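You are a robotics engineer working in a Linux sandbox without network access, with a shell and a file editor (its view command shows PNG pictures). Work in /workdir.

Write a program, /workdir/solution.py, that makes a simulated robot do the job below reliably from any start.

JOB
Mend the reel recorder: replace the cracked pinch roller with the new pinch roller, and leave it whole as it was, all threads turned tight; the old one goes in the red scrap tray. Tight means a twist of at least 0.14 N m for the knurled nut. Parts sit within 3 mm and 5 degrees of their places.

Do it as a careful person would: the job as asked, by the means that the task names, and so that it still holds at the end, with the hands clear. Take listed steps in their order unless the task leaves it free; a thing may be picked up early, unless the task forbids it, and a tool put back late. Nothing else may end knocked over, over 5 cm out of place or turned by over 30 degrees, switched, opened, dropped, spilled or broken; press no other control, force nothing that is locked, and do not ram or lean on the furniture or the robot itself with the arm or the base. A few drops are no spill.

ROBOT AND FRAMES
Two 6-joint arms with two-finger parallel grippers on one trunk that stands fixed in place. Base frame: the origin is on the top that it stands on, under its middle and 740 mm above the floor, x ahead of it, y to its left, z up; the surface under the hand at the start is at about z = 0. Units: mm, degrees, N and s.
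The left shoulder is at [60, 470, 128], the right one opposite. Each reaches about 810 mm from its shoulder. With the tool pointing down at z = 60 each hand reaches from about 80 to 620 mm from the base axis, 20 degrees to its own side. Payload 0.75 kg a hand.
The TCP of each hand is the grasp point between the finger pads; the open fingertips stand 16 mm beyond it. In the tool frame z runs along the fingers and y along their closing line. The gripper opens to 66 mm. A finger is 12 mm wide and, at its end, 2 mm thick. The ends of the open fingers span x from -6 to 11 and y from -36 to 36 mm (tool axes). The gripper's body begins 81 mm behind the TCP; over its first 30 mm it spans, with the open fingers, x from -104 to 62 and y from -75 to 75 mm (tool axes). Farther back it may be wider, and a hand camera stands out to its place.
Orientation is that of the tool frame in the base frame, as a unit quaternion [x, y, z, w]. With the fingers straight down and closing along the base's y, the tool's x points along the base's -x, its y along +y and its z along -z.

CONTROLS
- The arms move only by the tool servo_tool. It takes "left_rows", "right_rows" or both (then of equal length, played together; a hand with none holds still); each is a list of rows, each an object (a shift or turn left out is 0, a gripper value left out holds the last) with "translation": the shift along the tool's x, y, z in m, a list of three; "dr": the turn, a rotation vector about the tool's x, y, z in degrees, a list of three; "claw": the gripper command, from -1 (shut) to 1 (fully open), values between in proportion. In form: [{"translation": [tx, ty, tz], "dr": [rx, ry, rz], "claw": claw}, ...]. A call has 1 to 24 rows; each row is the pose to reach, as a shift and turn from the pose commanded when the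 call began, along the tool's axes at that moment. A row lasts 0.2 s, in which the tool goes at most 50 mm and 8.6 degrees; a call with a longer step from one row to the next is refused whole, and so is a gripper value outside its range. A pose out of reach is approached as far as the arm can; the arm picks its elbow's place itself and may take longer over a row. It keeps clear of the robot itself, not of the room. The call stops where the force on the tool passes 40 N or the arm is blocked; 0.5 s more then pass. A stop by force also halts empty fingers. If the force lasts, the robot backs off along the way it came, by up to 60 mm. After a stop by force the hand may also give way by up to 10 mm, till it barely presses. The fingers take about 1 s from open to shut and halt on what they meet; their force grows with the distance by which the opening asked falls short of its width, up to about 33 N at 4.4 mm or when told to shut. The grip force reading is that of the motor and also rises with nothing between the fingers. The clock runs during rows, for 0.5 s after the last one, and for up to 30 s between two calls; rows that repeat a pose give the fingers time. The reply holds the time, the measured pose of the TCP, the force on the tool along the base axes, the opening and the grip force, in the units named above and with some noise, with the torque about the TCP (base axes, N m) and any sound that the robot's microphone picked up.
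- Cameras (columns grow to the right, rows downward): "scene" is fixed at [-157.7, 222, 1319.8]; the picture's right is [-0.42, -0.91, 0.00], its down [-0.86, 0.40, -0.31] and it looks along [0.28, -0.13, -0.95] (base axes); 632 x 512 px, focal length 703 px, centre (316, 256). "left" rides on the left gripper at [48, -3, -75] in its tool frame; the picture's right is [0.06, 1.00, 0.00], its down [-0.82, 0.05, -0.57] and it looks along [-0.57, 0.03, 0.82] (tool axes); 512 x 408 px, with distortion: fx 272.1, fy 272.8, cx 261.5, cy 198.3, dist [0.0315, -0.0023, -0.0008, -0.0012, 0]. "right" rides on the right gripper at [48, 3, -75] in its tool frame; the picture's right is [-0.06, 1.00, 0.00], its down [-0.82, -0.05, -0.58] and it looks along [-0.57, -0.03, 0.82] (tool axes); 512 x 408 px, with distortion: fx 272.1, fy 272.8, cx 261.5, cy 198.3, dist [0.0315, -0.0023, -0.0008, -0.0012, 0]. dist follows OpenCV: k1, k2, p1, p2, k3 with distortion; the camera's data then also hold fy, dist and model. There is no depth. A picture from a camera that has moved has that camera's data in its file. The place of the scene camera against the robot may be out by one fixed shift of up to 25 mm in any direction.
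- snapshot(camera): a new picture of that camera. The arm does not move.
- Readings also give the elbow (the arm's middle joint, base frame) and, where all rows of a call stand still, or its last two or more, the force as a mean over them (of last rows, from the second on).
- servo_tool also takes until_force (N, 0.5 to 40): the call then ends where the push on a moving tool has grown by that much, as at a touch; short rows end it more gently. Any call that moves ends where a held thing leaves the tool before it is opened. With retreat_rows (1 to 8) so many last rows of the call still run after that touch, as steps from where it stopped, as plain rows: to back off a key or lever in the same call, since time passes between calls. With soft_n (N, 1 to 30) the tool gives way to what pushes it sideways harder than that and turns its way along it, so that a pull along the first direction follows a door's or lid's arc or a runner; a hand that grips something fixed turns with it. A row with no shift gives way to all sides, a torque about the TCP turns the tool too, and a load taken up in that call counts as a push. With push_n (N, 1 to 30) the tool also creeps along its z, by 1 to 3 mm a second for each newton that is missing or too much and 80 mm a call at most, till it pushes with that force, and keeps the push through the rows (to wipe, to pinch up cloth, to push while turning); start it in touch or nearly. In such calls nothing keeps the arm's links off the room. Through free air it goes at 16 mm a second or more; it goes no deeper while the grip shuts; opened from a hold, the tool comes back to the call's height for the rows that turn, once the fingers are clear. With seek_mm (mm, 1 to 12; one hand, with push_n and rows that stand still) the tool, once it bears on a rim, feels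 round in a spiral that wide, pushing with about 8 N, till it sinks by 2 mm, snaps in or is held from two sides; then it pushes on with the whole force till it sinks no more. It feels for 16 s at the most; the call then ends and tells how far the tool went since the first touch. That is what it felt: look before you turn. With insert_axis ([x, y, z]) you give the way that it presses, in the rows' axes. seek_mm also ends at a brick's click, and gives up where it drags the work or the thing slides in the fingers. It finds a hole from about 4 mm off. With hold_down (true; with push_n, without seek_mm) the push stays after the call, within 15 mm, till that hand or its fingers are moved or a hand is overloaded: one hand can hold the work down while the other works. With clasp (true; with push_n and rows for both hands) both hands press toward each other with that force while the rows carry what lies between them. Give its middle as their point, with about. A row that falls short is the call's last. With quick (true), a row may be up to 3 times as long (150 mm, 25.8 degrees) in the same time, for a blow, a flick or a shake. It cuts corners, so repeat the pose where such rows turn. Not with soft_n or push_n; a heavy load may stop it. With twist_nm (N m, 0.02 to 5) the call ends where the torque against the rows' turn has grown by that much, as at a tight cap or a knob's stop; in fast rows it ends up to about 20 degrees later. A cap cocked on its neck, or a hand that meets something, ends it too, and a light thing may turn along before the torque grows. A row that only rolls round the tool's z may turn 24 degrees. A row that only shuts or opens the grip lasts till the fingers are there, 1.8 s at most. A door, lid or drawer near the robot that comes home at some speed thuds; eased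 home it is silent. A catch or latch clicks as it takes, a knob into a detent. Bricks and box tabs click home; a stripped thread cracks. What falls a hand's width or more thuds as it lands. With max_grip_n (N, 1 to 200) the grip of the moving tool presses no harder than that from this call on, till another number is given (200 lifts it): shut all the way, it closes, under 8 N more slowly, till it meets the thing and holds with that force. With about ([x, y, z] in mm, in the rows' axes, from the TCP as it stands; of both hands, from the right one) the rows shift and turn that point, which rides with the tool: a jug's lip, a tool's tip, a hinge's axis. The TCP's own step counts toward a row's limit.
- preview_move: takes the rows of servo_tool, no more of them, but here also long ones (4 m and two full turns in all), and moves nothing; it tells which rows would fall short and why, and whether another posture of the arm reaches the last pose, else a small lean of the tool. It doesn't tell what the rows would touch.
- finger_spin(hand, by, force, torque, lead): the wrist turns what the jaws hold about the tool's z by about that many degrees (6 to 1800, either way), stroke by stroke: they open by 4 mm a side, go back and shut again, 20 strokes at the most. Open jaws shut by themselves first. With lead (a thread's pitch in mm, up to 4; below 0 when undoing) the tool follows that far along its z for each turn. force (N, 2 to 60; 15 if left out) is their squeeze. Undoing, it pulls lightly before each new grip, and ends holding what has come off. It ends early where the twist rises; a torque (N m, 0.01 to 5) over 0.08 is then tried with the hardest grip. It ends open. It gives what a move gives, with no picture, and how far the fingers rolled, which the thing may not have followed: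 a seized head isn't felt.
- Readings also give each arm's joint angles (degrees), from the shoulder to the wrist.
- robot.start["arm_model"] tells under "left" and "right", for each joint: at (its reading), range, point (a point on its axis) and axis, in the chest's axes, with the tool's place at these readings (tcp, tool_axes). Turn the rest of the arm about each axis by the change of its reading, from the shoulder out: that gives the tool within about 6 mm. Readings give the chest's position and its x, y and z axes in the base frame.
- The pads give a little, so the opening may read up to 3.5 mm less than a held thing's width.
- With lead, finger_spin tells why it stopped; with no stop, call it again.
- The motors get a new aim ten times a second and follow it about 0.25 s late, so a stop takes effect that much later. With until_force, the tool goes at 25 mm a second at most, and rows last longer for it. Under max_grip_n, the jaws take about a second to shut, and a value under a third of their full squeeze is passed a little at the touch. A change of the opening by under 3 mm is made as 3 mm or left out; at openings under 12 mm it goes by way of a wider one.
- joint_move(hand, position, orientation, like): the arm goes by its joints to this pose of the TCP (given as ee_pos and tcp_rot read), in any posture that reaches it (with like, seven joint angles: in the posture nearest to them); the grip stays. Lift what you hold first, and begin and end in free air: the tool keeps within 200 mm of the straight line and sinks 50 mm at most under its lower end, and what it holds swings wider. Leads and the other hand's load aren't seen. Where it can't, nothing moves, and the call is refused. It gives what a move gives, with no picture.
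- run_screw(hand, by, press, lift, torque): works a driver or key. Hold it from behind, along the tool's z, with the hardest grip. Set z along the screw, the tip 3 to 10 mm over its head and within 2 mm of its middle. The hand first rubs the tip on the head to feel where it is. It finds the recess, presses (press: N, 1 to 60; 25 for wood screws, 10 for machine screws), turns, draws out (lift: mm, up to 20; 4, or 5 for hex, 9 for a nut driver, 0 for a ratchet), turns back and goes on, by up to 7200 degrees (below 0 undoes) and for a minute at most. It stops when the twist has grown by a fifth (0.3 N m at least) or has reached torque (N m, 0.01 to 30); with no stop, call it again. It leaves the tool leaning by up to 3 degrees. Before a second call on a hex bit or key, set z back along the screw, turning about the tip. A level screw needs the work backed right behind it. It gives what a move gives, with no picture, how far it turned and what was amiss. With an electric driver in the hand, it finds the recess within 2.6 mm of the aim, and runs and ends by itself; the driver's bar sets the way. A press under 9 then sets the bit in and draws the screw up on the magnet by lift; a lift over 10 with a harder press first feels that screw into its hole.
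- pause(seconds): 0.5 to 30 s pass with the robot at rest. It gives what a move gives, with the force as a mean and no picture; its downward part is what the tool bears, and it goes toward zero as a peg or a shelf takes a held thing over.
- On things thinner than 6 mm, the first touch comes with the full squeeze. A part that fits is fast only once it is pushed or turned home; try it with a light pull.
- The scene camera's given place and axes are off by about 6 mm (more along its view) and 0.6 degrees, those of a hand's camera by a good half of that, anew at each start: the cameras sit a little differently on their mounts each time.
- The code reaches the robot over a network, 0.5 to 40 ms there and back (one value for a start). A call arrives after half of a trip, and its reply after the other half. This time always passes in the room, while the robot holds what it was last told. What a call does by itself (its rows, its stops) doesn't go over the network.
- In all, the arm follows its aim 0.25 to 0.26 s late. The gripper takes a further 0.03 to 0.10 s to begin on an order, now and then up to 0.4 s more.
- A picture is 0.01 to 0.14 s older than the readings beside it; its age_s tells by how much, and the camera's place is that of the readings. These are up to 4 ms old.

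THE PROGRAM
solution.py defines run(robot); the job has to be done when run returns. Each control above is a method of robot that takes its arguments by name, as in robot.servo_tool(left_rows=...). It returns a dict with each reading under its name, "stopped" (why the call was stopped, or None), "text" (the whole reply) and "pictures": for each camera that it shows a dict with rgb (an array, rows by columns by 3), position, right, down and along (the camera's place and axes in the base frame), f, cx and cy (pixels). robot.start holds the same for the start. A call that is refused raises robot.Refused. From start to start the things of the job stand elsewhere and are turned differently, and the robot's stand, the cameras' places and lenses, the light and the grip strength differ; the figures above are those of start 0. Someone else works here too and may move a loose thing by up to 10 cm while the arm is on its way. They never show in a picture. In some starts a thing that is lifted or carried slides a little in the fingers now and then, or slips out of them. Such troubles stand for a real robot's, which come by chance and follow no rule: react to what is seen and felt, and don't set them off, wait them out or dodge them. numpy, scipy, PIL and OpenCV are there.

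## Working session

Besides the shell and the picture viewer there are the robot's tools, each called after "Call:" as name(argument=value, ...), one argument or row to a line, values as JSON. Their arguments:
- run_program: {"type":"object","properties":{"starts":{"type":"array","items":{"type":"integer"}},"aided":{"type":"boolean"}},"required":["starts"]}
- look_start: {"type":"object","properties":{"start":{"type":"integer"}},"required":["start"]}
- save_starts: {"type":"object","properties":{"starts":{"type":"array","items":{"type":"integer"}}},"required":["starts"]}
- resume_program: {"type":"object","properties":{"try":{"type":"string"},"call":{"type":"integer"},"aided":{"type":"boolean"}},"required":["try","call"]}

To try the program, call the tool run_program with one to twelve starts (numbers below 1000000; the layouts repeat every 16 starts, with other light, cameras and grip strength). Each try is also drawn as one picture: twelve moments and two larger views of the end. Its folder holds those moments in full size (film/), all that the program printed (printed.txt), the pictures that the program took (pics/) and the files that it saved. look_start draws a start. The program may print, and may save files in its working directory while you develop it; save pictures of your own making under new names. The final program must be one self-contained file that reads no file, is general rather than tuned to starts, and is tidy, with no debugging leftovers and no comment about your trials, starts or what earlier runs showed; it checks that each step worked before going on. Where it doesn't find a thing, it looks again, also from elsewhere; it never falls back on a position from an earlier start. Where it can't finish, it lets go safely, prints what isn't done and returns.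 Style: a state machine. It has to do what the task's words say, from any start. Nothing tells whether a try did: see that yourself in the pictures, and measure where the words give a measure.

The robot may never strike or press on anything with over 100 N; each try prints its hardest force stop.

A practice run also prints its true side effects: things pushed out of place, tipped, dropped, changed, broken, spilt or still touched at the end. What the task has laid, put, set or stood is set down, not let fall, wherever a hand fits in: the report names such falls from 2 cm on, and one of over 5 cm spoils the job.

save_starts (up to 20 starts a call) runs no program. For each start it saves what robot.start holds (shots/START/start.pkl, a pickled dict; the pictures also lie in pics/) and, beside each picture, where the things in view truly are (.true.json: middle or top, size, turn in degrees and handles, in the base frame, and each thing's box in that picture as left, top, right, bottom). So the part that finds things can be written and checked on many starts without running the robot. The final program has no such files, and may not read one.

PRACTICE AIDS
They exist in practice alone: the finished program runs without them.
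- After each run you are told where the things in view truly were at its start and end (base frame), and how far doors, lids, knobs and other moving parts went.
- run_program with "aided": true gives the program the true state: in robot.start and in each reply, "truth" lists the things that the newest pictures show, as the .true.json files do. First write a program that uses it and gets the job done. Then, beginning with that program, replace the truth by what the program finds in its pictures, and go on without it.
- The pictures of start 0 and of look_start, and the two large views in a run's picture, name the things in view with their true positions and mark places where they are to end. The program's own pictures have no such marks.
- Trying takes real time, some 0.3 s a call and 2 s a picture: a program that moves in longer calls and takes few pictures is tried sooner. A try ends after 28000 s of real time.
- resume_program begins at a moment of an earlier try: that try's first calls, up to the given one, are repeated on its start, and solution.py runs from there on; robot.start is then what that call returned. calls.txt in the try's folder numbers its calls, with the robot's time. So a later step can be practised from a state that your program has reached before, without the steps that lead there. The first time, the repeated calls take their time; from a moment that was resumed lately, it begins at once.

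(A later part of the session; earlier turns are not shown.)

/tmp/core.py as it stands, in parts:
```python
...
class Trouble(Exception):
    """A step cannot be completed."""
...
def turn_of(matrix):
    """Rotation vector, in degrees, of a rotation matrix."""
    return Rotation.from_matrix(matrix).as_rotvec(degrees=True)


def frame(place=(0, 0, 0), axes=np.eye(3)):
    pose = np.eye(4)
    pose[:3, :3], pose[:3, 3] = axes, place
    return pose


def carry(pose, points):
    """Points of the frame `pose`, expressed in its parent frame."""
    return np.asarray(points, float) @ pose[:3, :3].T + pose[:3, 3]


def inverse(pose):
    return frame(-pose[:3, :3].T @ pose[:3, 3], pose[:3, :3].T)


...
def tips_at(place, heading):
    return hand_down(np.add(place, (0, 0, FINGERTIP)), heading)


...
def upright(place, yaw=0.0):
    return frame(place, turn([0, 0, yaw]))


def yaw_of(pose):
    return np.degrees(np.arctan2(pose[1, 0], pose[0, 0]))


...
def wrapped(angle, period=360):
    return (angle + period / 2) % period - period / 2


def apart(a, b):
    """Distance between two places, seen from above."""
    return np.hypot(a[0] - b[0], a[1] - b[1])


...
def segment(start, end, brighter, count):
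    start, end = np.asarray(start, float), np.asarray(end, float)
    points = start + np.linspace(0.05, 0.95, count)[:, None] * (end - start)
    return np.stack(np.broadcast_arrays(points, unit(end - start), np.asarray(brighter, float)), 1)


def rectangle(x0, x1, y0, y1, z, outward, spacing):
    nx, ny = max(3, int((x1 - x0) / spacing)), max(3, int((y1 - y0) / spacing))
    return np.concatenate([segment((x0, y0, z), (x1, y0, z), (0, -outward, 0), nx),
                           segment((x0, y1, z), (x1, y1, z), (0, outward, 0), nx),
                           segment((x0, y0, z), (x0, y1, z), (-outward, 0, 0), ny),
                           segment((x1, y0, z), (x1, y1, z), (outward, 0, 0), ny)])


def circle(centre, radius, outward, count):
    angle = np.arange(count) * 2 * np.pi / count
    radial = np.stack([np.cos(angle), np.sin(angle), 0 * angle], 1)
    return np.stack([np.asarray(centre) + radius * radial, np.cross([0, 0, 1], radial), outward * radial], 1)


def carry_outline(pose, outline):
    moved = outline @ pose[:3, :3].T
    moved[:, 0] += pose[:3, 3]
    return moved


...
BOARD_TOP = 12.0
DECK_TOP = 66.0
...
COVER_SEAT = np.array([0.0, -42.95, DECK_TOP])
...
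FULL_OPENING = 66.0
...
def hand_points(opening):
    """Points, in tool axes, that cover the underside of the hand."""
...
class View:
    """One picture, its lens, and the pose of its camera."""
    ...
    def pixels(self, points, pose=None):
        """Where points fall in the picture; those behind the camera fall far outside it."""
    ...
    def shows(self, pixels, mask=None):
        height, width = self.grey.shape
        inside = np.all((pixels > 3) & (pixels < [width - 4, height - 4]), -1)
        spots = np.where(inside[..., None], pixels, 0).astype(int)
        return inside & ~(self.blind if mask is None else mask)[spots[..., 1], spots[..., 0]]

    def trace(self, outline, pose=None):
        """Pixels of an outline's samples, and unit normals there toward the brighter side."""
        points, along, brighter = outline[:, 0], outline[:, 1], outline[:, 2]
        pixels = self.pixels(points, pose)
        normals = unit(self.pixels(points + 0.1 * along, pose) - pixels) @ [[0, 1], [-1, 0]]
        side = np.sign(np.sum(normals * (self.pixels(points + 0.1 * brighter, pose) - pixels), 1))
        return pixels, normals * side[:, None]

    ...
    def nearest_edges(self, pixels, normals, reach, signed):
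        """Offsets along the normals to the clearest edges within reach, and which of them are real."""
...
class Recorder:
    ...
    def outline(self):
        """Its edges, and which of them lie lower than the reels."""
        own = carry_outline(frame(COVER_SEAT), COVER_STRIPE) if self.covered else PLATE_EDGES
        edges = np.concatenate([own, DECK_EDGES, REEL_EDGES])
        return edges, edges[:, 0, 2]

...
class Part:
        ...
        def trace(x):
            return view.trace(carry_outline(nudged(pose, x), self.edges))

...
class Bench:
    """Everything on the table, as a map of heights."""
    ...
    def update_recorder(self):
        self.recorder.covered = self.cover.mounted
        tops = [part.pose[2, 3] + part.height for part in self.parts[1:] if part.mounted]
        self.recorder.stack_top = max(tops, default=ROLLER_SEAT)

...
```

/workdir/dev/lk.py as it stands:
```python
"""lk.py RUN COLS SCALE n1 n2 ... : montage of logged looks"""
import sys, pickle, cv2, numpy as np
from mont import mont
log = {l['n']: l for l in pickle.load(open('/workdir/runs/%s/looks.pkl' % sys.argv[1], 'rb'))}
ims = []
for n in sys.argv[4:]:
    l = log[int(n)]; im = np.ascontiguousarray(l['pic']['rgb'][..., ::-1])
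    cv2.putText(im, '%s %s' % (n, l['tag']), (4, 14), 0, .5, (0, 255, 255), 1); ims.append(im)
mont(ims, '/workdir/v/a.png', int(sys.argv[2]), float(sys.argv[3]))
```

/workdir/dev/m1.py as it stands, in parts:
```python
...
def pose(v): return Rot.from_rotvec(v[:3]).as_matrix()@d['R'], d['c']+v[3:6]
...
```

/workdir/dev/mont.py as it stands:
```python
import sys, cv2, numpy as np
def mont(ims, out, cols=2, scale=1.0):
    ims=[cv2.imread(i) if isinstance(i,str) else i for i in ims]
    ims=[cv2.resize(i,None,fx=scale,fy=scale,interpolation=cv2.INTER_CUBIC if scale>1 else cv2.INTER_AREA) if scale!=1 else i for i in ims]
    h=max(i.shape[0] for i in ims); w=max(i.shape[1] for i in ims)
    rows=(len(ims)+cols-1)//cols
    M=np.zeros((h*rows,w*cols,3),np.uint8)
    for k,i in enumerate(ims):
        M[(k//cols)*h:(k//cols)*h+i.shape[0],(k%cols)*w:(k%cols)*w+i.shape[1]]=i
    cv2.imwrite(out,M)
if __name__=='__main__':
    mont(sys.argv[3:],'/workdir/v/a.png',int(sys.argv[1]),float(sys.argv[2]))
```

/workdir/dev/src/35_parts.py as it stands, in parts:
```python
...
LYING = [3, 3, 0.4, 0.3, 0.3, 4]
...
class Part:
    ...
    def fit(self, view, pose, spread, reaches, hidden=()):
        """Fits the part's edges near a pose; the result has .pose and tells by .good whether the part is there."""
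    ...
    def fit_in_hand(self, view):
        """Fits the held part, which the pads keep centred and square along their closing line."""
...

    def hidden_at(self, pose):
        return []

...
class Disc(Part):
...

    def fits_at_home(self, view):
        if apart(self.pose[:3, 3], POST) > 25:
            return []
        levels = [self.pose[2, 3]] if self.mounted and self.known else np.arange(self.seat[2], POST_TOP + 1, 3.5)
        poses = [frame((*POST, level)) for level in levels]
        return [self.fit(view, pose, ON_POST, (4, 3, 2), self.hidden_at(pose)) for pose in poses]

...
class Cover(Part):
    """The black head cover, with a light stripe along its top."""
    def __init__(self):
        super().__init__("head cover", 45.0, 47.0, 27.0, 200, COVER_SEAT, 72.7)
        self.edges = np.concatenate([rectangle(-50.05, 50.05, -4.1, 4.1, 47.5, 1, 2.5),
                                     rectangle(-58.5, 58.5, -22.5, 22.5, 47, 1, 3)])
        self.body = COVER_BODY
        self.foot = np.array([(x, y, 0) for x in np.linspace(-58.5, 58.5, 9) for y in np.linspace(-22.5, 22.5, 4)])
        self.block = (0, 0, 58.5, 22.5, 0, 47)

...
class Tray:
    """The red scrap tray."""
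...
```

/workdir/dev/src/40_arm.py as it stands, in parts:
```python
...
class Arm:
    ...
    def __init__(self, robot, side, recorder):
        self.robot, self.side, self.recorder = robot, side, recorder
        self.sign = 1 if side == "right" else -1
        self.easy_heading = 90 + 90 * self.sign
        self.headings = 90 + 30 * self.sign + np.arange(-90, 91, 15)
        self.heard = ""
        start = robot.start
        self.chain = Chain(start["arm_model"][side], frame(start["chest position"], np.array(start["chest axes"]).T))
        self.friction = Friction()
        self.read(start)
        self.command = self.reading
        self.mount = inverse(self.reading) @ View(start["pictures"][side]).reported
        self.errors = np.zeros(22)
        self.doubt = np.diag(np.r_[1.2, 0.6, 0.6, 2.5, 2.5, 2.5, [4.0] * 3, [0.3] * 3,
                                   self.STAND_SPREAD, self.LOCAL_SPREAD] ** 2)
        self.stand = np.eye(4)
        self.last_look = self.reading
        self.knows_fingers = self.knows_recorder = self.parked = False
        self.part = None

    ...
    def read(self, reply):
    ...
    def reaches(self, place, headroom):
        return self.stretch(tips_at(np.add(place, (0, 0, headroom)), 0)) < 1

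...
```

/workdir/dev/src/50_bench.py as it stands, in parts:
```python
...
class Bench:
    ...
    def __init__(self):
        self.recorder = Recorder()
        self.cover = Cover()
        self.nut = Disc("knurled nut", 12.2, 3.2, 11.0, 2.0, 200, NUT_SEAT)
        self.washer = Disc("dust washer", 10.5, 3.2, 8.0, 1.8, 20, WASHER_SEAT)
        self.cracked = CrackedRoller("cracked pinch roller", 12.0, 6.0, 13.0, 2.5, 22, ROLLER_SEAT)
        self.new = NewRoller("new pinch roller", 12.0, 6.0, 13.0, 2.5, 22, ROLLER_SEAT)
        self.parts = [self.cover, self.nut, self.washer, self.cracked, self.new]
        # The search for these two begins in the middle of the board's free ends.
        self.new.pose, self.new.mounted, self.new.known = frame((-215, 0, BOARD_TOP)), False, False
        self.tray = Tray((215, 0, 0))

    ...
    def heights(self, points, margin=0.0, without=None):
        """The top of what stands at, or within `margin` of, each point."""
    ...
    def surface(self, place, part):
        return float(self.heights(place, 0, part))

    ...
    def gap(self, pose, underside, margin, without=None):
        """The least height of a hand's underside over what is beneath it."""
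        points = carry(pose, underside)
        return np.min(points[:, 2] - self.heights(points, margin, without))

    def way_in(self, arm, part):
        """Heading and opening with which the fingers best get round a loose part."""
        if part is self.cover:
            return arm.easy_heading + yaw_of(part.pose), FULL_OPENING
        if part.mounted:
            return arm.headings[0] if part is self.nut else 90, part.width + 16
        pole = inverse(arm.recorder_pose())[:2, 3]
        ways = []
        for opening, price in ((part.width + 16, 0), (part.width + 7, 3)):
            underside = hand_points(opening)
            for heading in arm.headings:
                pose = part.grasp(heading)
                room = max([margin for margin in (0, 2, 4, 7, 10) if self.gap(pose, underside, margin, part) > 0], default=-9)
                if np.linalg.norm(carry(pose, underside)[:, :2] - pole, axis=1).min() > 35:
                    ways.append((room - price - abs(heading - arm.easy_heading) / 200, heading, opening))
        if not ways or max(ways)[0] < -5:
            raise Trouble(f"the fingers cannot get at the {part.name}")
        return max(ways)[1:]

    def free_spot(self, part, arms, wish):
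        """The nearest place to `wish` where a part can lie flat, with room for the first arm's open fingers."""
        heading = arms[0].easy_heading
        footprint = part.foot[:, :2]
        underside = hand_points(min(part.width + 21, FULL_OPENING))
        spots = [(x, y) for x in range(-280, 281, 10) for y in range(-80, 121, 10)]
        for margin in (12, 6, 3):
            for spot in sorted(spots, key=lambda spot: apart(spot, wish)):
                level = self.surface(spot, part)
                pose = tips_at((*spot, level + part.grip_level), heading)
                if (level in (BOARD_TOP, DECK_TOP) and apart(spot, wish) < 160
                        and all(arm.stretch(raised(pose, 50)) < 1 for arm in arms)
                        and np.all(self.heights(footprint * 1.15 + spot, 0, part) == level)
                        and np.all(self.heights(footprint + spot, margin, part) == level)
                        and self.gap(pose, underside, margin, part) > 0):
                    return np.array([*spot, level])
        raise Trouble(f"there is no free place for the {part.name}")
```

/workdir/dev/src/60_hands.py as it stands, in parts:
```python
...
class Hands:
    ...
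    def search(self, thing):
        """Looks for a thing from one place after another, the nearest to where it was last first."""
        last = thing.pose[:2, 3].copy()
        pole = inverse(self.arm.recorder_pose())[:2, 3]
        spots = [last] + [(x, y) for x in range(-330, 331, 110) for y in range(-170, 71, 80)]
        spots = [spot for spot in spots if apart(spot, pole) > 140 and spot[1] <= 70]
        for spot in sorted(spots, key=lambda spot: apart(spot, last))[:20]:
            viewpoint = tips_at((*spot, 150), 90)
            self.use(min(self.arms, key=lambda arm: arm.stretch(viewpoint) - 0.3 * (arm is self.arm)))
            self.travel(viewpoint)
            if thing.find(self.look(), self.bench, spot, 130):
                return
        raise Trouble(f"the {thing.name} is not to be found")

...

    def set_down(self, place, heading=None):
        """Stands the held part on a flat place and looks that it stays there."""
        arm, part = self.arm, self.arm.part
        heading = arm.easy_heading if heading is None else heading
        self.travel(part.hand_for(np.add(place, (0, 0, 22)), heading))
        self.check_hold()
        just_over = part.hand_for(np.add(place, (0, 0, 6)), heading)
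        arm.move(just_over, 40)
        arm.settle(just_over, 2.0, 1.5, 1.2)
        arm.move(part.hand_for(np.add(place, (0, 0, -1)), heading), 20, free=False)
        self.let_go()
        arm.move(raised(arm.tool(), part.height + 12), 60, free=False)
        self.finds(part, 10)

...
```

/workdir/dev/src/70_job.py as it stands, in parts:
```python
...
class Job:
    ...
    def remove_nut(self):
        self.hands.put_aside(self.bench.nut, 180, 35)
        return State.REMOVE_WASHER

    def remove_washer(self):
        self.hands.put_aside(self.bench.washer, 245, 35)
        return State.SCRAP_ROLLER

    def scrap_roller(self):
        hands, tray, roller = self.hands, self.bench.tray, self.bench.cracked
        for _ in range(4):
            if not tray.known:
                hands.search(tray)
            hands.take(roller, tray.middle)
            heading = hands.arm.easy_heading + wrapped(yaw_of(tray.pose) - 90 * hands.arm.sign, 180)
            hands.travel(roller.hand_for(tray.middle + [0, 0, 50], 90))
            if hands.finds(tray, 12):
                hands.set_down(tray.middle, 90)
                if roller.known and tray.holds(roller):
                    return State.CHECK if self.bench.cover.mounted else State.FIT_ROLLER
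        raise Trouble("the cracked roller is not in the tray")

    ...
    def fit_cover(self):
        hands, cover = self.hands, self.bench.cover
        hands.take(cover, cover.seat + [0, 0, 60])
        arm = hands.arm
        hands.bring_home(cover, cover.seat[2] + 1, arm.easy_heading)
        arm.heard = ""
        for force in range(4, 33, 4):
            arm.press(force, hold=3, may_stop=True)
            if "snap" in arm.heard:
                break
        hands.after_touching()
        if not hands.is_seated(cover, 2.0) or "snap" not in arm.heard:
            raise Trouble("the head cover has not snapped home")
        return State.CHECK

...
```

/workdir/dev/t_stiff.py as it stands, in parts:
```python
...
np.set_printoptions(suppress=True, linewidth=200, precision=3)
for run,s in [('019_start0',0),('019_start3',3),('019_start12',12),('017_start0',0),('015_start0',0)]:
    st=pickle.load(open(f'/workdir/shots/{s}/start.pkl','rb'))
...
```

```bash
cd /workdir; head -48 runs/020_start0/printed.txt | cut -c1-200
```

```text
#0 t=0 survey
  #13 look l n=44 share=0.80 ok=True d=[ 0.7 -0.3  1.5  0.  -0.2 -0.1]
  #13 find new pin NO [-215.    0.   12.] n=18 s=0.24 fits=8 err [-25.1  57.   -0.5] tilt 0 cpu 0.3
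  #15 find new pin NO [-215.    0.   12.] n=33 s=0.87 fits=7 err [-25.1  57.   -0.5] tilt 0 cpu 0.3
  #17 find new pin NO [-215.    0.   12.] n=27 s=0.26 fits=8 err [-25.1  57.   -0.5] tilt 0 cpu 0.3
  #19 find new pin ok [-190.   -56.7   11.8] n=95 s=0.95 fits=6 err [-0.   0.3 -0.7] tilt 0 cpu 0.3
  #31 look r n=28 share=0.78 ok=False d=[-0.2 -0.2  0.  -0.   0.   0. ]
  #31 find red scr ok [220. -41.   0.] score=0.49 err [0.  0.8 0. ] tilt 0 cpu 0.1
#31 t=52.9 remove_cover
  #34 find head co ok [ -0.9 -43.3  62.7] n=162 s=0.95 fits=1 err [-0.8 -0.9 -3.8] tilt 0 cpu 0.0
  #36 find head co ok [ -1.2 -42.9  63.1] n=157 s=0.92 fits=1 err [-1.1 -0.5 -3.4] tilt 0 cpu 0.0
  #38 find head co ok [ -2.  -43.   63.2] n=143 s=0.84 fits=1 err [-1.9 -0.6 -3.3] tilt 0 cpu 0.0
  #43 TEXT ['heard: pop']
  #43 press -5 moved [-0.1  0.2  3.9] F [-1.0, -6.1, -9.0]
  #45 hand head co ok d=[-0.2 -0.   0.2  0.   0.1 -0.1] n=126 s=0.83 fits=1 err [-2.7  0.1 -3.4] tilt 0 open 44.1
  #49 look r n=94 share=0.87 ok=True d=[-1.3  1.9  0.6  0.   0.1  0. ]
  #49 hand head co ok d=[ 0.2  0.1 -0.1 -0.1 -0.3  0. ] n=122 s=0.81 fits=1 err [-2.8 -0.3 -3.2] tilt 0 open 44.1
  #55 find head co ok [222.7  99.6  10.3] n=122 s=0.75 fits=1 err [ 0.4 -0.3 -2.2] tilt 0 cpu 0.0
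#55 t=81.2 remove_nut
  #59 find knurled ok [ 23.9 -45.9  95.9] n=90 s=0.93 fits=1 err [ 0.4 -0.7  0.4] tilt 0 cpu 0.0
  #61 find knurled ok [ 23.9 -45.9  95.9] n=73 s=0.74 fits=1 err [ 0.4 -0.7  0.4] tilt 0 cpu 0.0
  #64 find knurled ok [ 23.9 -45.9  95.9] n=68 s=0.69 fits=1 err [ 0.4 -0.7  0.4] tilt 0 cpu 0.0
  #71 find knurled ok [ 23.9 -45.9  96.5] n=71 s=0.72 fits=1 err [ 0.4 -0.7 -0. ] tilt 0 cpu 0.0
  #78 find knurled ok [ 23.9 -45.9  97.1] n=72 s=0.73 fits=1 err [ 0.4 -0.7  0.6] tilt 0 cpu 0.0
  #85 find knurled ok [ 23.9 -45.9  97.5] n=68 s=0.69 fits=1 err [ 0.4 -0.7 -0. ] tilt 0 cpu 0.0
  #93 find knurled ok [ 23.9 -45.9  98. ] n=72 s=0.73 fits=1 err [ 0.4 -0.7  0.5] tilt 0 cpu 0.0
  #102 find knurled ok [ 23.9 -45.9  98.4] n=68 s=0.69 fits=1 err [ 0.4 -0.7 -0.1] tilt 0 cpu 0.0
  #110 find knurled ok [ 23.9 -45.9  99.1] n=71 s=0.72 fits=1 err [-0.7  0.1  0.6] tilt 0 cpu 0.0
  #118 find knurled ok [ 23.9 -45.9  99.4] n=72 s=0.73 fits=1 err [-0.7  0.1 -0.1] tilt 0 cpu 0.0
  #125 find knurled ok [ 23.9 -45.9  99.8] n=76 s=0.78 fits=1 err [-0.7  0.1  0.3] tilt 0 cpu 0.0
  #129 press -4 moved [-0.   0.2  0.4] F [-1.2, -7.7, -17.7]
  #130 press -4 moved [ 0.  -0.1 -0.1] F [-0.4, -9.3, -16.4]
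  #134 find knurled ok [ 23.9 -45.9 100.2] n=75 s=0.76 fits=1 err [-0.7  0.1 -0.3] tilt 0 cpu 0.0
  #139 press -4 moved [-0.   0.2  0.2] F [-0.3, -0.2, -16.0]
  #140 press -4 moved [0. 0. 0.] F [0.5, -0.9, -15.9]
  #144 find knurled ok [ 23.9 -45.9 100.9] n=81 s=0.83 fits=1 err [-0.7  0.1  0.4] tilt 0 cpu 0.0
  #148 press -4 moved [0.1 0.1 0.2] F [-1.3, -7.8, -12.6]
  #149 press -4 moved [-0.1 -0.  -0. ] F [-0.9, -7.8, -12.5]
  #153 find knurled ok [ 23.9 -45.9 101.4] n=76 s=0.78 fits=1 err [-0.7  0.1 -0.1] tilt 0 cpu 0.0
  #157 press -4 moved [-1.9  0.1  5.1] F [2.5, 6.1, -3.3]
  #159 hand knurled ok d=[-1.2 -0.1  1.3 -0.  -1.9 -0. ] n=52 s=0.68 fits=1 err [-0.4 -0.9 -0.8] tilt 1 open 22.0
  #161 hand knurled ok d=[-0.2 -0.   0.2  0.  -0.7  0. ] n=58 s=0.76 fits=1 err [-1.3 -0.6 -1.1] tilt 1 open 22.0
  #167 find knurled ok [111.  -40.9  65.4] n=71 s=0.73 fits=1 err [-0.8 -0.1 -1.1] tilt 0 cpu 0.0
#167 t=225.8 remove_washer
  #171 find dust wa ok [ 23.9 -45.9  87.7] n=57 s=0.86 fits=1 err [-0.6 -0.9  0.7] tilt 0 cpu 0.0
  #173 find dust wa ok [ 23.9 -45.9  87.9] n=48 s=0.73 fits=1 err [-0.6 -0.9  0.9] tilt 0 cpu 0.0
  #176 find dust wa ok [ 23.9 -45.9  87.5] n=58 s=0.87 fits=1 err [-0.6 -0.9  0.5] tilt 0 cpu 0.0
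  #179 press -5 moved [ 0.  -0.1  1.5] F [0.4, -1.1, -2.5]
```

View /workdir/runs/020_start0/film.png

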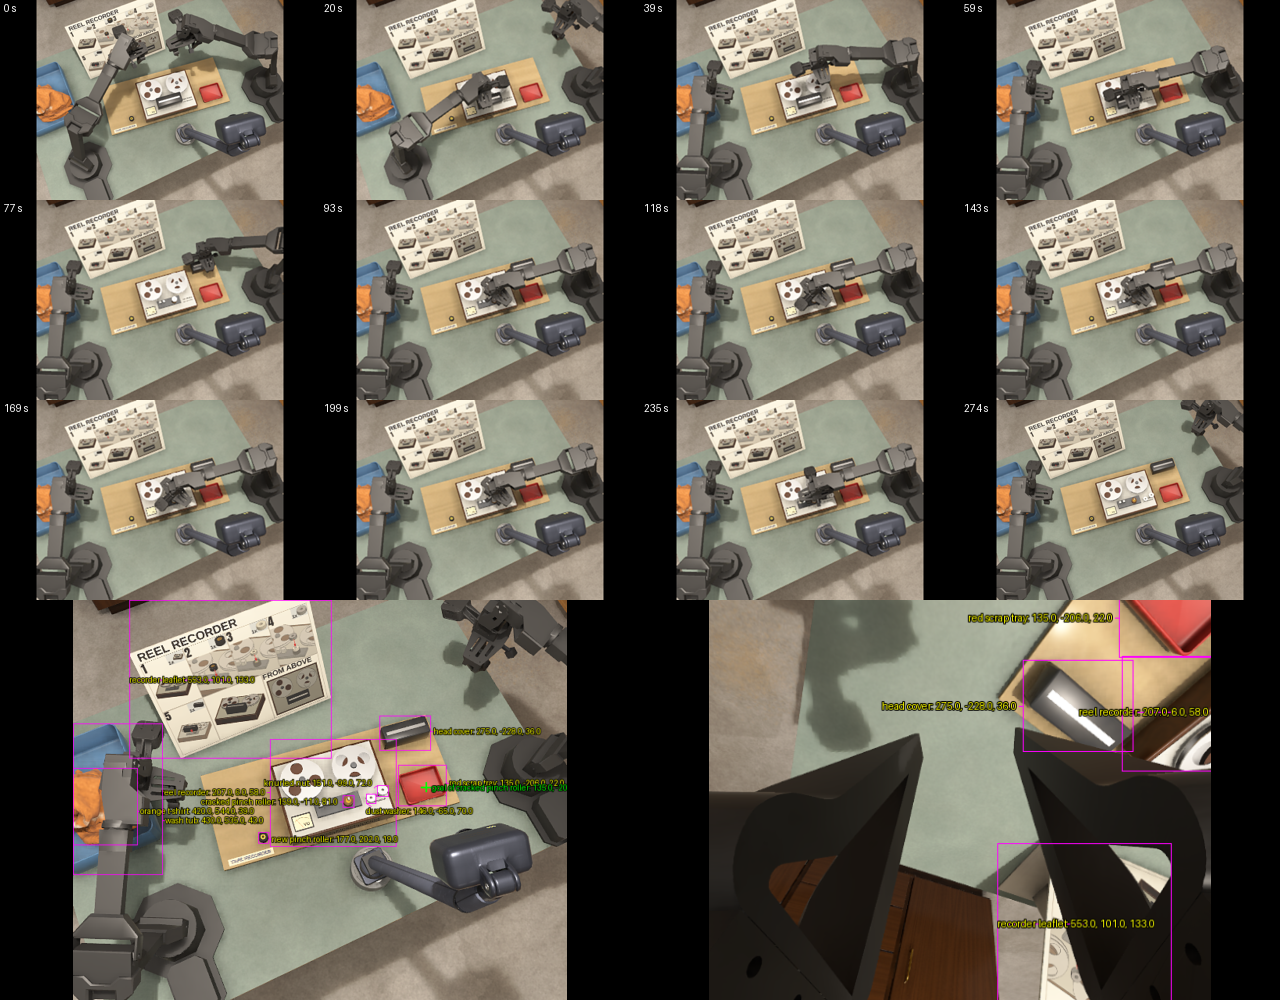

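```bash
cd /workdir/dev; python3 lk.py 020_start0 3 1 34 36 38 45 49 55
```

```text
(no output)
```

View /workdir/v/a.png

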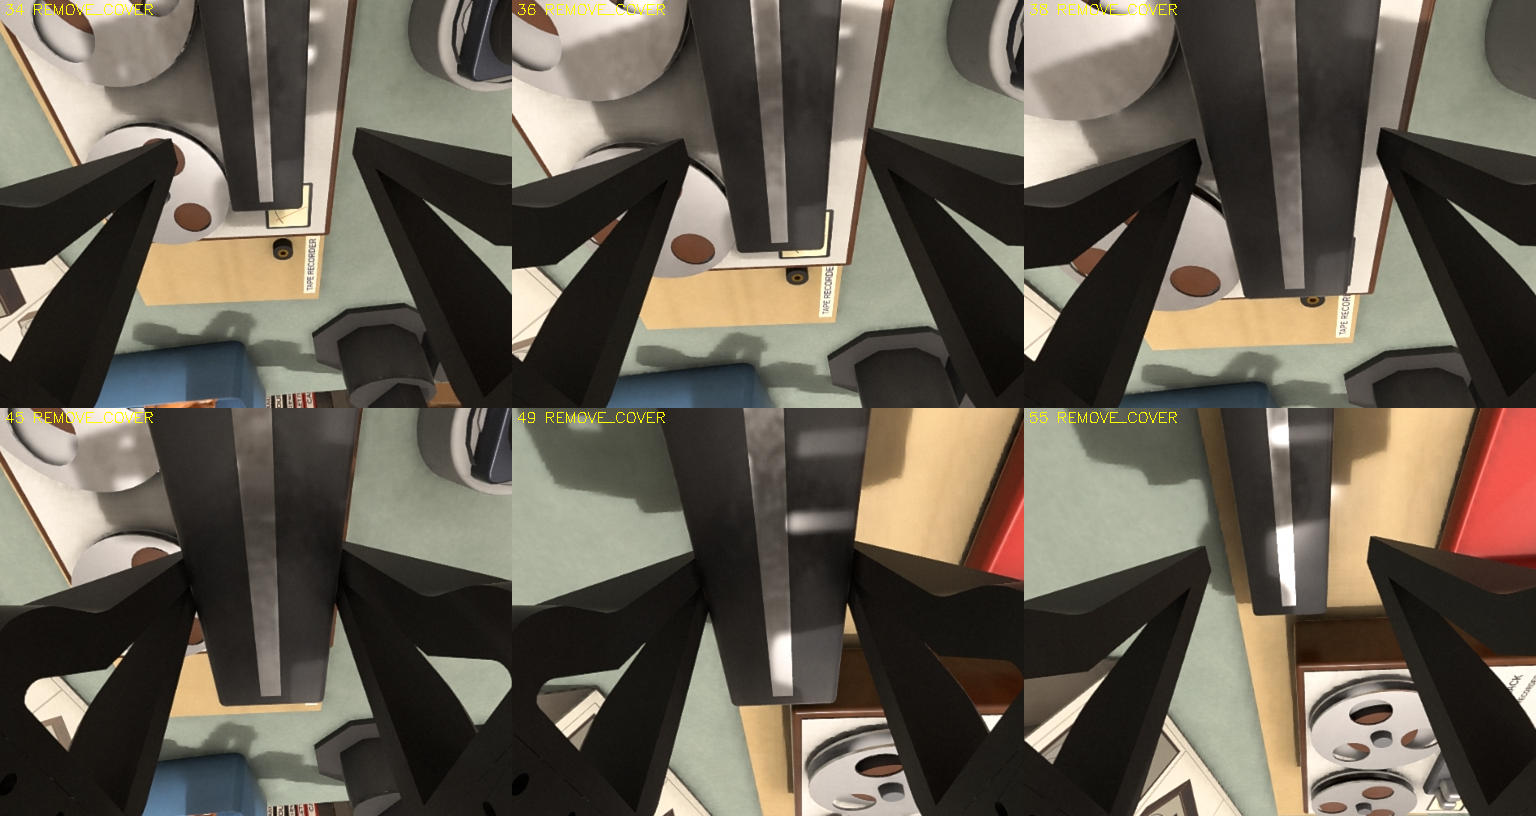

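```bash
cd /workdir/dev; cat > offl.py <<'E'
import sys, pickle, subprocess, os, importlib
subprocess.run('cat /workdir/dev/src/*.py > /tmp/core.py', shell=True)
sys.path.insert(0,'/tmp')
from core import *
np.set_printoptions(suppress=True, linewidth=200, precision=2)
def load(run): return pickle.load(open(f'/workdir/runs/{run}/looks.pkl','rb'))
def view_of(l):
    v=View(l['pic']); v.pose=l['pose']; v.tool=l['tool']; sh=v.grey.shape
    v.blind=np.unpackbits(l['blind'])[:sh[0]*sh[1]].reshape(sh)>0
    v.fingers=np.unpackbits(l.get('fingers',l['blind']))[:sh[0]*sh[1]].reshape(sh)>0
    return v
def bench_of(l):
    b=Bench()
    for p in b.parts:
        s=l['parts'][p.name]; p.pose,p.mounted,p.known,p.held=s['pose'],s['mounted'],s['known'],s['held']
        if s['held'] is not None:
            p.holder=type('H',(),{'tool':staticmethod(lambda: l['tool'])})
    b.tray.pose,b.tray.known=l['tray']; b.update_recorder()
    return b
def truth(l,name):
    T={t['name']:t for t in l['truth'] or [] if 'centre' in t}
    rec=T.get('reel recorder',l.get('rec'))
    if name not in T or rec is None: return None
    return carry(inverse(upright((*rec['centre'][:2],0),rec['yaw'])),T[name]['centre']),T[name].get('tilt'),wrapped(T[name].get('yaw',0)-rec['yaw'])
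def draw(v,outline,good=None,scale=2,im=None,col=(0,255,0)):
    if im is None: im=cv2.resize(np.ascontiguousarray(v.rgb[...,::-1].astype(np.uint8)),None,fx=scale,fy=scale,interpolation=cv2.INTER_CUBIC)
    px=v.pixels(outline[:,0] if outline.ndim==3 else outline)
    for k,p in enumerate(px):
        if np.abs(p).max()<2000: cv2.circle(im,tuple(((p+.5)*scale).astype(int).tolist()),1,col if good is None or good[k] else (0,0,255),-1)
    return im
E
cat > t_cover.py <<'E'
from offl import *
from scipy.optimize import least_squares
views=[]
for run in ['020_start0','019_start0','019_start3','019_start12','017_start0','016_start0']:
    try: L=load(run)
    except Exception: continue
    for l in L:
        if l['covered'] and l['located'] and l['opening']>60 and (run[:3] not in('016','017') or l['n']<20) and l['n']>(6 if run=='020_start0' else 0): views.append((run,l['n'],view_of(l)))
print(len(views))
def model(x):
    a,b,zs,A,B,zt,x0,y0=x
    def rect(a,b,z,n,m): return np.concatenate([segment((-a,-b,z),(a,-b,z),(0,-1,0),n),segment((-a,b,z),(a,b,z),(0,1,0),n),segment((-a,-b,z),(-a,b,z),(-1,0,0),m),segment((a,-b,z),(a,b,z),(1,0,0),m)])
    return carry_outline(frame(COVER_SEAT+[x0,y0,0]),np.concatenate([rect(a,b,zs,30,5),rect(A,B,zt,30,14)]))
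x=np.array([50.05,4.1,47.5,58,22,46.5,0,0])
for reach in (4,3,2,2):
    obs=[]
    for run,n,v in views:
        o=model(x); px,nm=v.trace(o); off,real=v.nearest_edges(px,nm,reach,False)
        facing=np.sum(o[:,2]*(v.pose[:3,3]-o[:,0]),1)>0
        ok=real&v.shows(px)&(~facing|(np.arange(len(o))<70))
        obs.append((v,ok,px+off[:,None]*nm,nm))
    f=lambda x: np.concatenate([np.sum((v.pixels(model(x)[:,0])-p)*nm,1)[ok] for v,ok,p,nm in obs])
    r=least_squares(f,x,loss='cauchy',f_scale=.4); x=r.x; print(x,np.median(np.abs(r.fun)),len(r.fun))
g=np.repeat(np.arange(8),[30,30,5,5,30,30,14,14])
for (run,n,v),(v,ok,p,nm) in list(zip(views,obs))[:16]:
    e=np.sum((v.pixels(model(x)[:,0])-p)*nm,1); print(run,n,v.pose[:3,3].round(),np.array([np.median(e[ok&(g==k)]) if (ok&(g==k)).sum()>2 else np.nan for k in range(8)]))
E
python3 t_cover.py
```

```text
24
[50.1   4.11 47.43 58.03 22.12 45.36 -0.07 -0.02] 0.10958110145261098 2421
[50.1   4.11 47.44 58.03 22.12 45.36 -0.07 -0.02] 0.10244095672769467 2421
[50.1   4.11 47.44 58.03 22.12 45.35 -0.07 -0.02] 0.10180137484253911 2415
[50.1   4.11 47.44 58.03 22.12 45.35 -0.07 -0.02] 0.10269827816251428 2415
020_start0 7 [-79. -86. 286.] [-0.08 -0.15  0.08 -0.19   nan  0.26   nan -0.  ]
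020_start0 9 [ -14. -104.  265.] [-0.09 -0.07 -0.03 -0.2    nan  0.24  0.23  0.07]
020_start0 11 [-86. -48. 254.] [-0.07 -0.09  0.22  0.12 -0.03  0.11   nan -0.01]
020_start0 13 [-209.  -46.  243.] [nan nan nan nan nan nan nan nan]
020_start0 15 [-217.  -55.  241.] [nan nan nan nan nan nan nan nan]
020_start0 17 [-215.   24.  241.] [nan nan nan nan nan nan nan nan]
020_start0 19 [-216. -136.  241.] [nan nan nan nan nan nan nan nan]
020_start0 23 [ 96.   9. 327.] [-0.03 -0.09  0.1  -0.33  0.07   nan  0.08   nan]
020_start0 25 [ 81. -83. 289.] [-0.02 -0.12  0.01 -0.04   nan  0.05  0.02   nan]
020_start0 27 [  17. -106.  267.] [ 0.02 -0.05  0.05  0.02   nan  0.06 -0.09  0.08]
020_start0 29 [ 87. -44. 257.] [ 0.05 -0.02  0.05 -0.02 -0.11 -0.03 -0.04   nan]
020_start0 34 [ 47. -46. 247.] [ 0.05 -0.04  0.04   nan -0.28  0.06  0.02   nan]
020_start0 36 [ 45. -45. 210.] [ 0.13  0.01  0.1    nan -0.13  0.08 -0.28   nan]
020_start0 38 [ 45. -45. 183.] [ 0.33  0.04  0.13   nan  0.02  0.06 -0.89   nan]
017_start0 3 [ 96.   7. 322.] [-0.05 -0.14  0.04 -0.22  0.1    nan  0.21   nan]
017_start0 5 [ 80. -84. 288.] [ 0.05 -0.11  0.02 -0.05   nan  0.05 -0.03   nan]
```

```bash
cd /workdir/dev; python3 - <<'E'
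p='src/35_parts.py'; s=open(p).read()
s=s.replace('''        self.edges = np.concatenate([rectangle(-50.05, 50.05, -4.1, 4.1, 47.5, 1, 2.5),
                                     rectangle(-58.5, 58.5, -22.5, 22.5, 47, 1, 3)])''','''        self.edges = np.concatenate([rectangle(-50.1, 50.1, -4.1, 4.1, 47.45, 1, 2.5)]
                                    + [segment((-56, 22.1 * k, 45.4), (56, 22.1 * k, 45.4), (0, k, 0), 38) for k in (-1, 1)]
                                    + [segment((57.8 * k, -20, 45.9), (57.8 * k, 20, 45.9), (k, 0, 0), 14) for k in (-1, 1)])''')
open(p,'w').write(s)
E
cat > t_cover2.py <<'E'
from offl import *
for l in load('020_start0'):
    if l['n'] in (7,9,11,23,25,27,29,34,36,38,45,49,55):
        v=view_of(l); c=Cover()
        if l['n']<40: f=c.fit(v,frame(COVER_SEAT),[1.5,1.5,2,1,1,1],(7,5,3,2)); print(l['n'],f.count,'%.2f'%f.share,f.x, np.sqrt(np.diag(f.covariance)))
        elif l['n']==55: f=c.fit(v,frame((222,100,12)),LYING,(7,5,3,2)); print(l['n'],f.count,f.pose[:3,3],truth(l,c.name))
        else:
            c.held=l['parts'][c.name]['held']; f=c.fit_in_hand(v); print(l['n'],f.count,(inverse(v.tool)@f.pose)[:3,3],turn_of((inverse(v.tool)@f.pose)[:3,:3]@np.diag([1,-1,-1])), np.sqrt(np.diag(f.covariance)))
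        if l['n']==38: print('held', (inverse(v.tool)@frame(COVER_SEAT))[:3,3], turn_of((inverse(v.tool))[:3,:3]@np.diag([1,-1,-1])))
E
python3 t_cover2.py
```

```text
7 135 0.79 [-0.59 -0.84  0.54 -0.78 -0.43 -0.17] [0.51 0.59 0.71 0.57 0.47 0.16]
9 133 0.78 [ 0.03 -0.28 -0.11 -0.28 -0.2  -0.18] [0.3  0.33 0.22 0.38 0.61 0.26]
11 183 0.96 [-0.49 -0.32  0.06 -0.35 -0.33 -0.  ] [0.24 0.37 0.26 0.47 0.21 0.07]
23 141 0.82 [ 0.92  0.51  1.18  0.21  0.81 -0.27] [0.6  0.56 0.77 0.58 0.51 0.17]
25 142 0.83 [ 0.39 -0.38  0.35 -0.37  0.67  0.21] [0.49 0.58 0.68 0.58 0.45 0.14]
27 131 0.77 [-0.02 -0.21  0.09 -0.18 -0.09 -0.01] [0.31 0.34 0.25 0.37 0.6  0.26]
29 182 0.96 [ 0.66 -0.12  0.47 -0.13  0.32 -0.03] [0.25 0.37 0.27 0.47 0.22 0.07]
34 164 0.97 [ 0.33 -0.51  0.33 -0.59  0.11 -0.03] [0.23 0.34 0.25 0.44 0.47 0.06]
36 161 0.97 [ 0.08 -0.3   0.04 -0.35 -0.07  0.  ] [0.21 0.25 0.15 0.32 0.31 0.05]
38 143 0.86 [-0.32 -0.11 -0.1  -0.14 -0.08 -0.02] [0.24 0.17 0.09 0.22 0.2  0.04]
held [ 1.01 -0.17 40.25] [ 0.11  0.05 -0.12]
45 140 [ 2.04 -0.03 39.77] [ 0.04  0.18 -0.13] [0.22 0.13 0.11 0.17 0.21 0.04]
49 145 [ 2.3   0.21 39.52] [-0.21  0.15 -0.12] [0.22 0.13 0.09 0.16 0.17 0.04]
55 160 [222.32  99.2   11.91] (array([222.26,  99.9 ,  36.  ]), 0, 0.0)
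```

```bash
cd /workdir/dev; python3 - <<'E'
p='src/50_bench.py'; s=open(p).read()
old=s[s.index('    def free_spot'):]
new='''    def free_spot(self, part, arms, wish):
        """The place nearest to `wish` where a part can lie flat, with room round it for open fingers."""
        footprint = part.foot[:, :2]
        underside = hand_points(min(part.width + 21, FULL_OPENING))
        spots = [(x, y) for x in range(-280, 281, 10) for y in range(-80, 121, 10) if apart((x, y), wish) < 160]
        for margin in (12, 6, 3):
            for spot in sorted(spots, key=lambda spot: apart(spot, wish)):
                place = np.array([*spot, self.surface(spot, part)])
                pose = tips_at(place + [0, 0, part.grip_level], part.usual_heading(arms[0]))
                if (place[2] in (BOARD_TOP, DECK_TOP) and all(arm.reaches(place, 50) for arm in arms)
                        and np.all(self.heights(footprint * 1.15 + spot, 0, part) == place[2])
                        and np.all(self.heights(footprint + spot, margin, part) == place[2])
                        and self.gap(pose, underside, margin, part) > 0):
                    return place
        raise Trouble(f"there is no free place for the {part.name}")
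'''
s=s.replace(old,new)
s=s.replace("return arm.easy_heading + yaw_of(part.pose), FULL_OPENING","return part.usual_heading(arm) + yaw_of(part.pose), FULL_OPENING")
s=s.replace("return arm.headings[0] if part is self.nut else 90, part.width + 16","return arm.headings[0] if part is self.nut else part.usual_heading(arm), part.width + 16")
s=s.replace("abs(heading - arm.easy_heading) / 200","abs(heading - part.usual_heading(arm)) / 200")
open(p,'w').write(s)
p='src/35_parts.py'; s=open(p).read()
s=s.replace('''    def hidden_at(self, pose):
        top = pose''','''    def usual_heading(self, arm):
        """The fingers close along the deck's front edge, as the capstan stands close behind the post."""
        return 90

    def hidden_at(self, pose):
        top = pose''')
s=s.replace('''    def fits_at_home(self, view):
        if apart(self.pose[:3, 3], self.seat) > 30:''','''    def usual_heading(self, arm):
        return 90 + 90 * arm.sign

    def fits_at_home(self, view):
        if apart(self.pose[:3, 3], self.seat) > 30:''')
open(p,'w').write(s)
p='src/40_arm.py'; s=open(p).read()
s=s.replace("        self.easy_heading = 90 + 90 * self.sign\n","")
open(p,'w').write(s)
p='src/60_hands.py'; s=open(p).read()
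s=s.replace('''    def set_down(self, place, heading=None):''','''    def set_down(self, place):''')
s=s.replace("        heading = arm.easy_heading if heading is None else heading\n","        heading = part.usual_heading(arm)\n")
s=s.replace("viewpoint = tips_at((*spot, 150), 90)","viewpoint = tips_at((spot[0], spot[1] - 30, 150), 90)")
s=s.replace("""        spots = [last] + [(x, y) for x in range(-330, 331, 110) for y in range(-170, 71, 80)]
        spots = [spot for spot in spots if apart(spot, pole) > 140 and spot[1] <= 70]""","""        spots = [last] + [(x, y) for x in range(-330, 331, 110) for y in range(-140, 101, 80)]
        spots = [(x, min(y, 100)) for x, y in spots if apart((x, y - 30), pole) > 130]""")
open(p,'w').write(s)
p='src/70_job.py'; s=open(p).read()
s=s.replace("            heading = hands.arm.easy_heading + wrapped(yaw_of(tray.pose) - 90 * hands.arm.sign, 180)\n","")
s=s.replace("hands.set_down(tray.middle, 90)","hands.set_down(tray.middle)")
s=s.replace("cover.seat[2] + 1, arm.easy_heading)","cover.seat[2] + 1, cover.usual_heading(arm))")
s=s.replace("self.bench.nut, 180, 35","self.bench.nut, 190, 35").replace("self.bench.washer, 245, 35","self.bench.washer, 250, 35")
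open(p,'w').write(s)
p='src/50_bench.py'; s=open(p).read()
s=s.replace("frame((-215, 0, BOARD_TOP))","frame((-215, -20, BOARD_TOP))").replace("Tray((215, 0, 0))","Tray((215, -20, 0))")
open(p,'w').write(s)
E
./build.sh hooks.py
```

```text
(no output)
```

Call:
run_program(
  starts=[0],
  aided=true,
)

```text
start 0: the program ran to its end; ended at 584 s after 462 calls; force stops 0; side effects: none; picture: runs/021_start0/film.png
truly, at the start (base frame, mm): reel recorder middle [207.0, 6.0, 58.0], turned -98.0 degrees; new pinch roller middle [177.0, 202.0, 19.0], turned -98.0 degrees; head cover middle [165.0, 12.0, 90.0], turned -98.0 degrees; red scrap tray top [135.0, -206.0, 16.0], turned -98.0 degrees; recorder leaflet middle [553.0, 101.0, 133.0], turned -90.0 degrees; recorder project board middle [225.0, 4.0, 6.0], turned -98.0 degrees; red scrap tray middle [135.0, -206.0, 22.0], turned -98.0 degrees
truly, at the end (base frame, mm): reel recorder middle [207.0, 6.0, 58.0], turned -98.0 degrees; new pinch roller middle [158.0, -11.0, 81.0], turned -98.0 degrees; knurled nut middle [158.0, -11.0, 101.0], turned -92.0 degrees; head cover middle [165.0, 12.0, 90.0], turned -98.0 degrees; cracked pinch roller middle [136.0, -208.0, 23.0], turned -98.0 degrees; red scrap tray top [135.0, -206.0, 16.0], turned -98.0 degrees; red scrap tray middle [135.0, -206.0, 22.0], turned -98.0 degrees; orange t-shirt middle [420.0, 544.0, 39.0], its own corners (two of the hem, then the upper outer ends) [[415.0, 463.0, 6.0], [397.0, 539.0, 5.0], [518.0, 560.0, 5.0], [347.0, 483.0, 7.0]], the middle of its top edge [473.0, 636.0, 6.0], 17% lying open; wash tub middle [430.0, 535.0, 43.0], turned -90.0 degrees; recorder leaflet middle [553.0, 101.0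, 133.0], turned -90.0 degrees
  #352 find knurled ok [ 23.9 -45.9  99.3] n=74 s=0.76 fits=1 err [ 0.3  0.3 -0.2] tilt 0 cpu 0.0
  #359 find knurled ok [ 23.9 -45.9  98.6] n=68 s=0.69 fits=1 err [0.3 0.3 0.1] tilt 0 cpu 0.0
  #366 find knurled ok [ 23.9 -45.9  98.5] n=69 s=0.70 fits=1 err [0.3 0.3 0. ] tilt 0 cpu 0.0
  #373 find knurled ok [ 23.9 -45.9  97.7] n=68 s=0.69 fits=1 err [ 0.4 -0.7  0.2] tilt 0 cpu 0.0
  #381 find knurled ok [ 23.9 -45.9  97.3] n=63 s=0.64 fits=1 err [ 0.4 -0.7 -0.2] tilt 0 cpu 0.0
  #388 find knurled ok [ 23.9 -45.9  96.7] n=71 s=0.72 fits=1 err [ 0.4 -0.7  0.2] tilt 0 cpu 0.0
  #397 find knurled ok [ 23.9 -45.9  96.3] n=63 s=0.64 fits=1 err [ 0.3  0.3 -0.2] tilt 0 cpu 0.0
  #407 find knurled ok [ 23.9 -45.9  95.8] n=69 s=0.70 fits=1 err [0.3 0.3 0.3] tilt 0 cpu 0.0
twists [0.2 0.2 0.3] [0.1 0.1 0.1 0.1 0.1 0.  0.1 0.1 0.1 0.1 0. ]
  #416 find knurled ok [ 23.9 -45.9  96. ] n=74 s=0.76 fits=3 err [0.3 0.3 0.5] tilt 0 cpu 0.0
#416 t=529.0 fit_cover
  #420 find head co ok [220.2  99.9  11.8] n=166 s=1.00 fits=1 err [ 0.1 -0.7 -0.7] tilt 0 cpu 0.0
  #422 find head co ok [219.7 100.   11.3] n=168 s=1.00 fits=1 err [-0.4 -0.7 -1.2] tilt 0 cpu 0.0
  #427 find head co ok [219.3 100.   11.2] n=167 s=0.99 fits=1 err [-0.8 -0.7 -1.3] tilt 0 cpu 0.0
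  #430 hand head co ok d=[ 0.8  0.2  0.  -0.3 -0.   0.3] n=144 s=0.95 fits=1 err [-0.4 -0.1 -0.5] tilt 0 open 44.1
  #434 hand head co ok d=[ 0.3  0.   3.8  0.1  0.9 -0.1] n=150 s=0.99 fits=6 err [-0.2 -0.2 -0.6] tilt 1 open 44.1
  #442 hand head co ok d=[-0.2 -0.   3.2  0.  -0.5 -0. ] n=139 s=0.91 fits=1 err [ 0.3 -0.5 -0.8] tilt 0 open 44.1
  #447 lower head co ok=True calls 2 off [ 0.  -0.2  0. ]
  #448 press 4 moved [ 0.3 -0.2 -0.2] F [2.8, 14.3, 16.6]
  #449 press 8 moved [ 0.  0. -0.] F [0.6, 4.8, 13.7]
  #450 press 12 moved [ 0.  -0.1 -0.2] F [1.2, 8.6, 17.4]
  #451 press 16 moved [ 0.  -0.1 -0.3] F [1.1, 10.1, 19.3]
  #452 TEXT ['heard: snap']
  #452 press 20 moved [-0.4 -0.2 -0.8] F [4.2, 18.7, 23.7]
  #456 find head co ok [  0.3 -43.5  66.3] n=159 s=0.97 fits=2 err [ 0.4 -1.  -0.2] tilt 0 cpu 0.0
#456 t=573.5 check
  #458 look r n=20 share=1.00 ok=False d=[-0.2 -0.1  0.   0.1  0.   0.1]
  #458 find red scr ok [220. -41.   0.] score=0.87 err [0.  0.8 0. ] tilt 0 cpu 0.1
  #460 look r n=21 share=1.00 ok=False d=[-0. -0.  0.  0.  0.  0.]
  #460 find cracked ok [220.7 -40.4  16.2] n=96 s=0.97 fits=1 err [-1.1  0.2 -0.3] tilt 0 cpu 0.0
The recorder is mended.
END calls 462 t=583.6 looks 90 settle tries mean 0.9 cpu 13
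```

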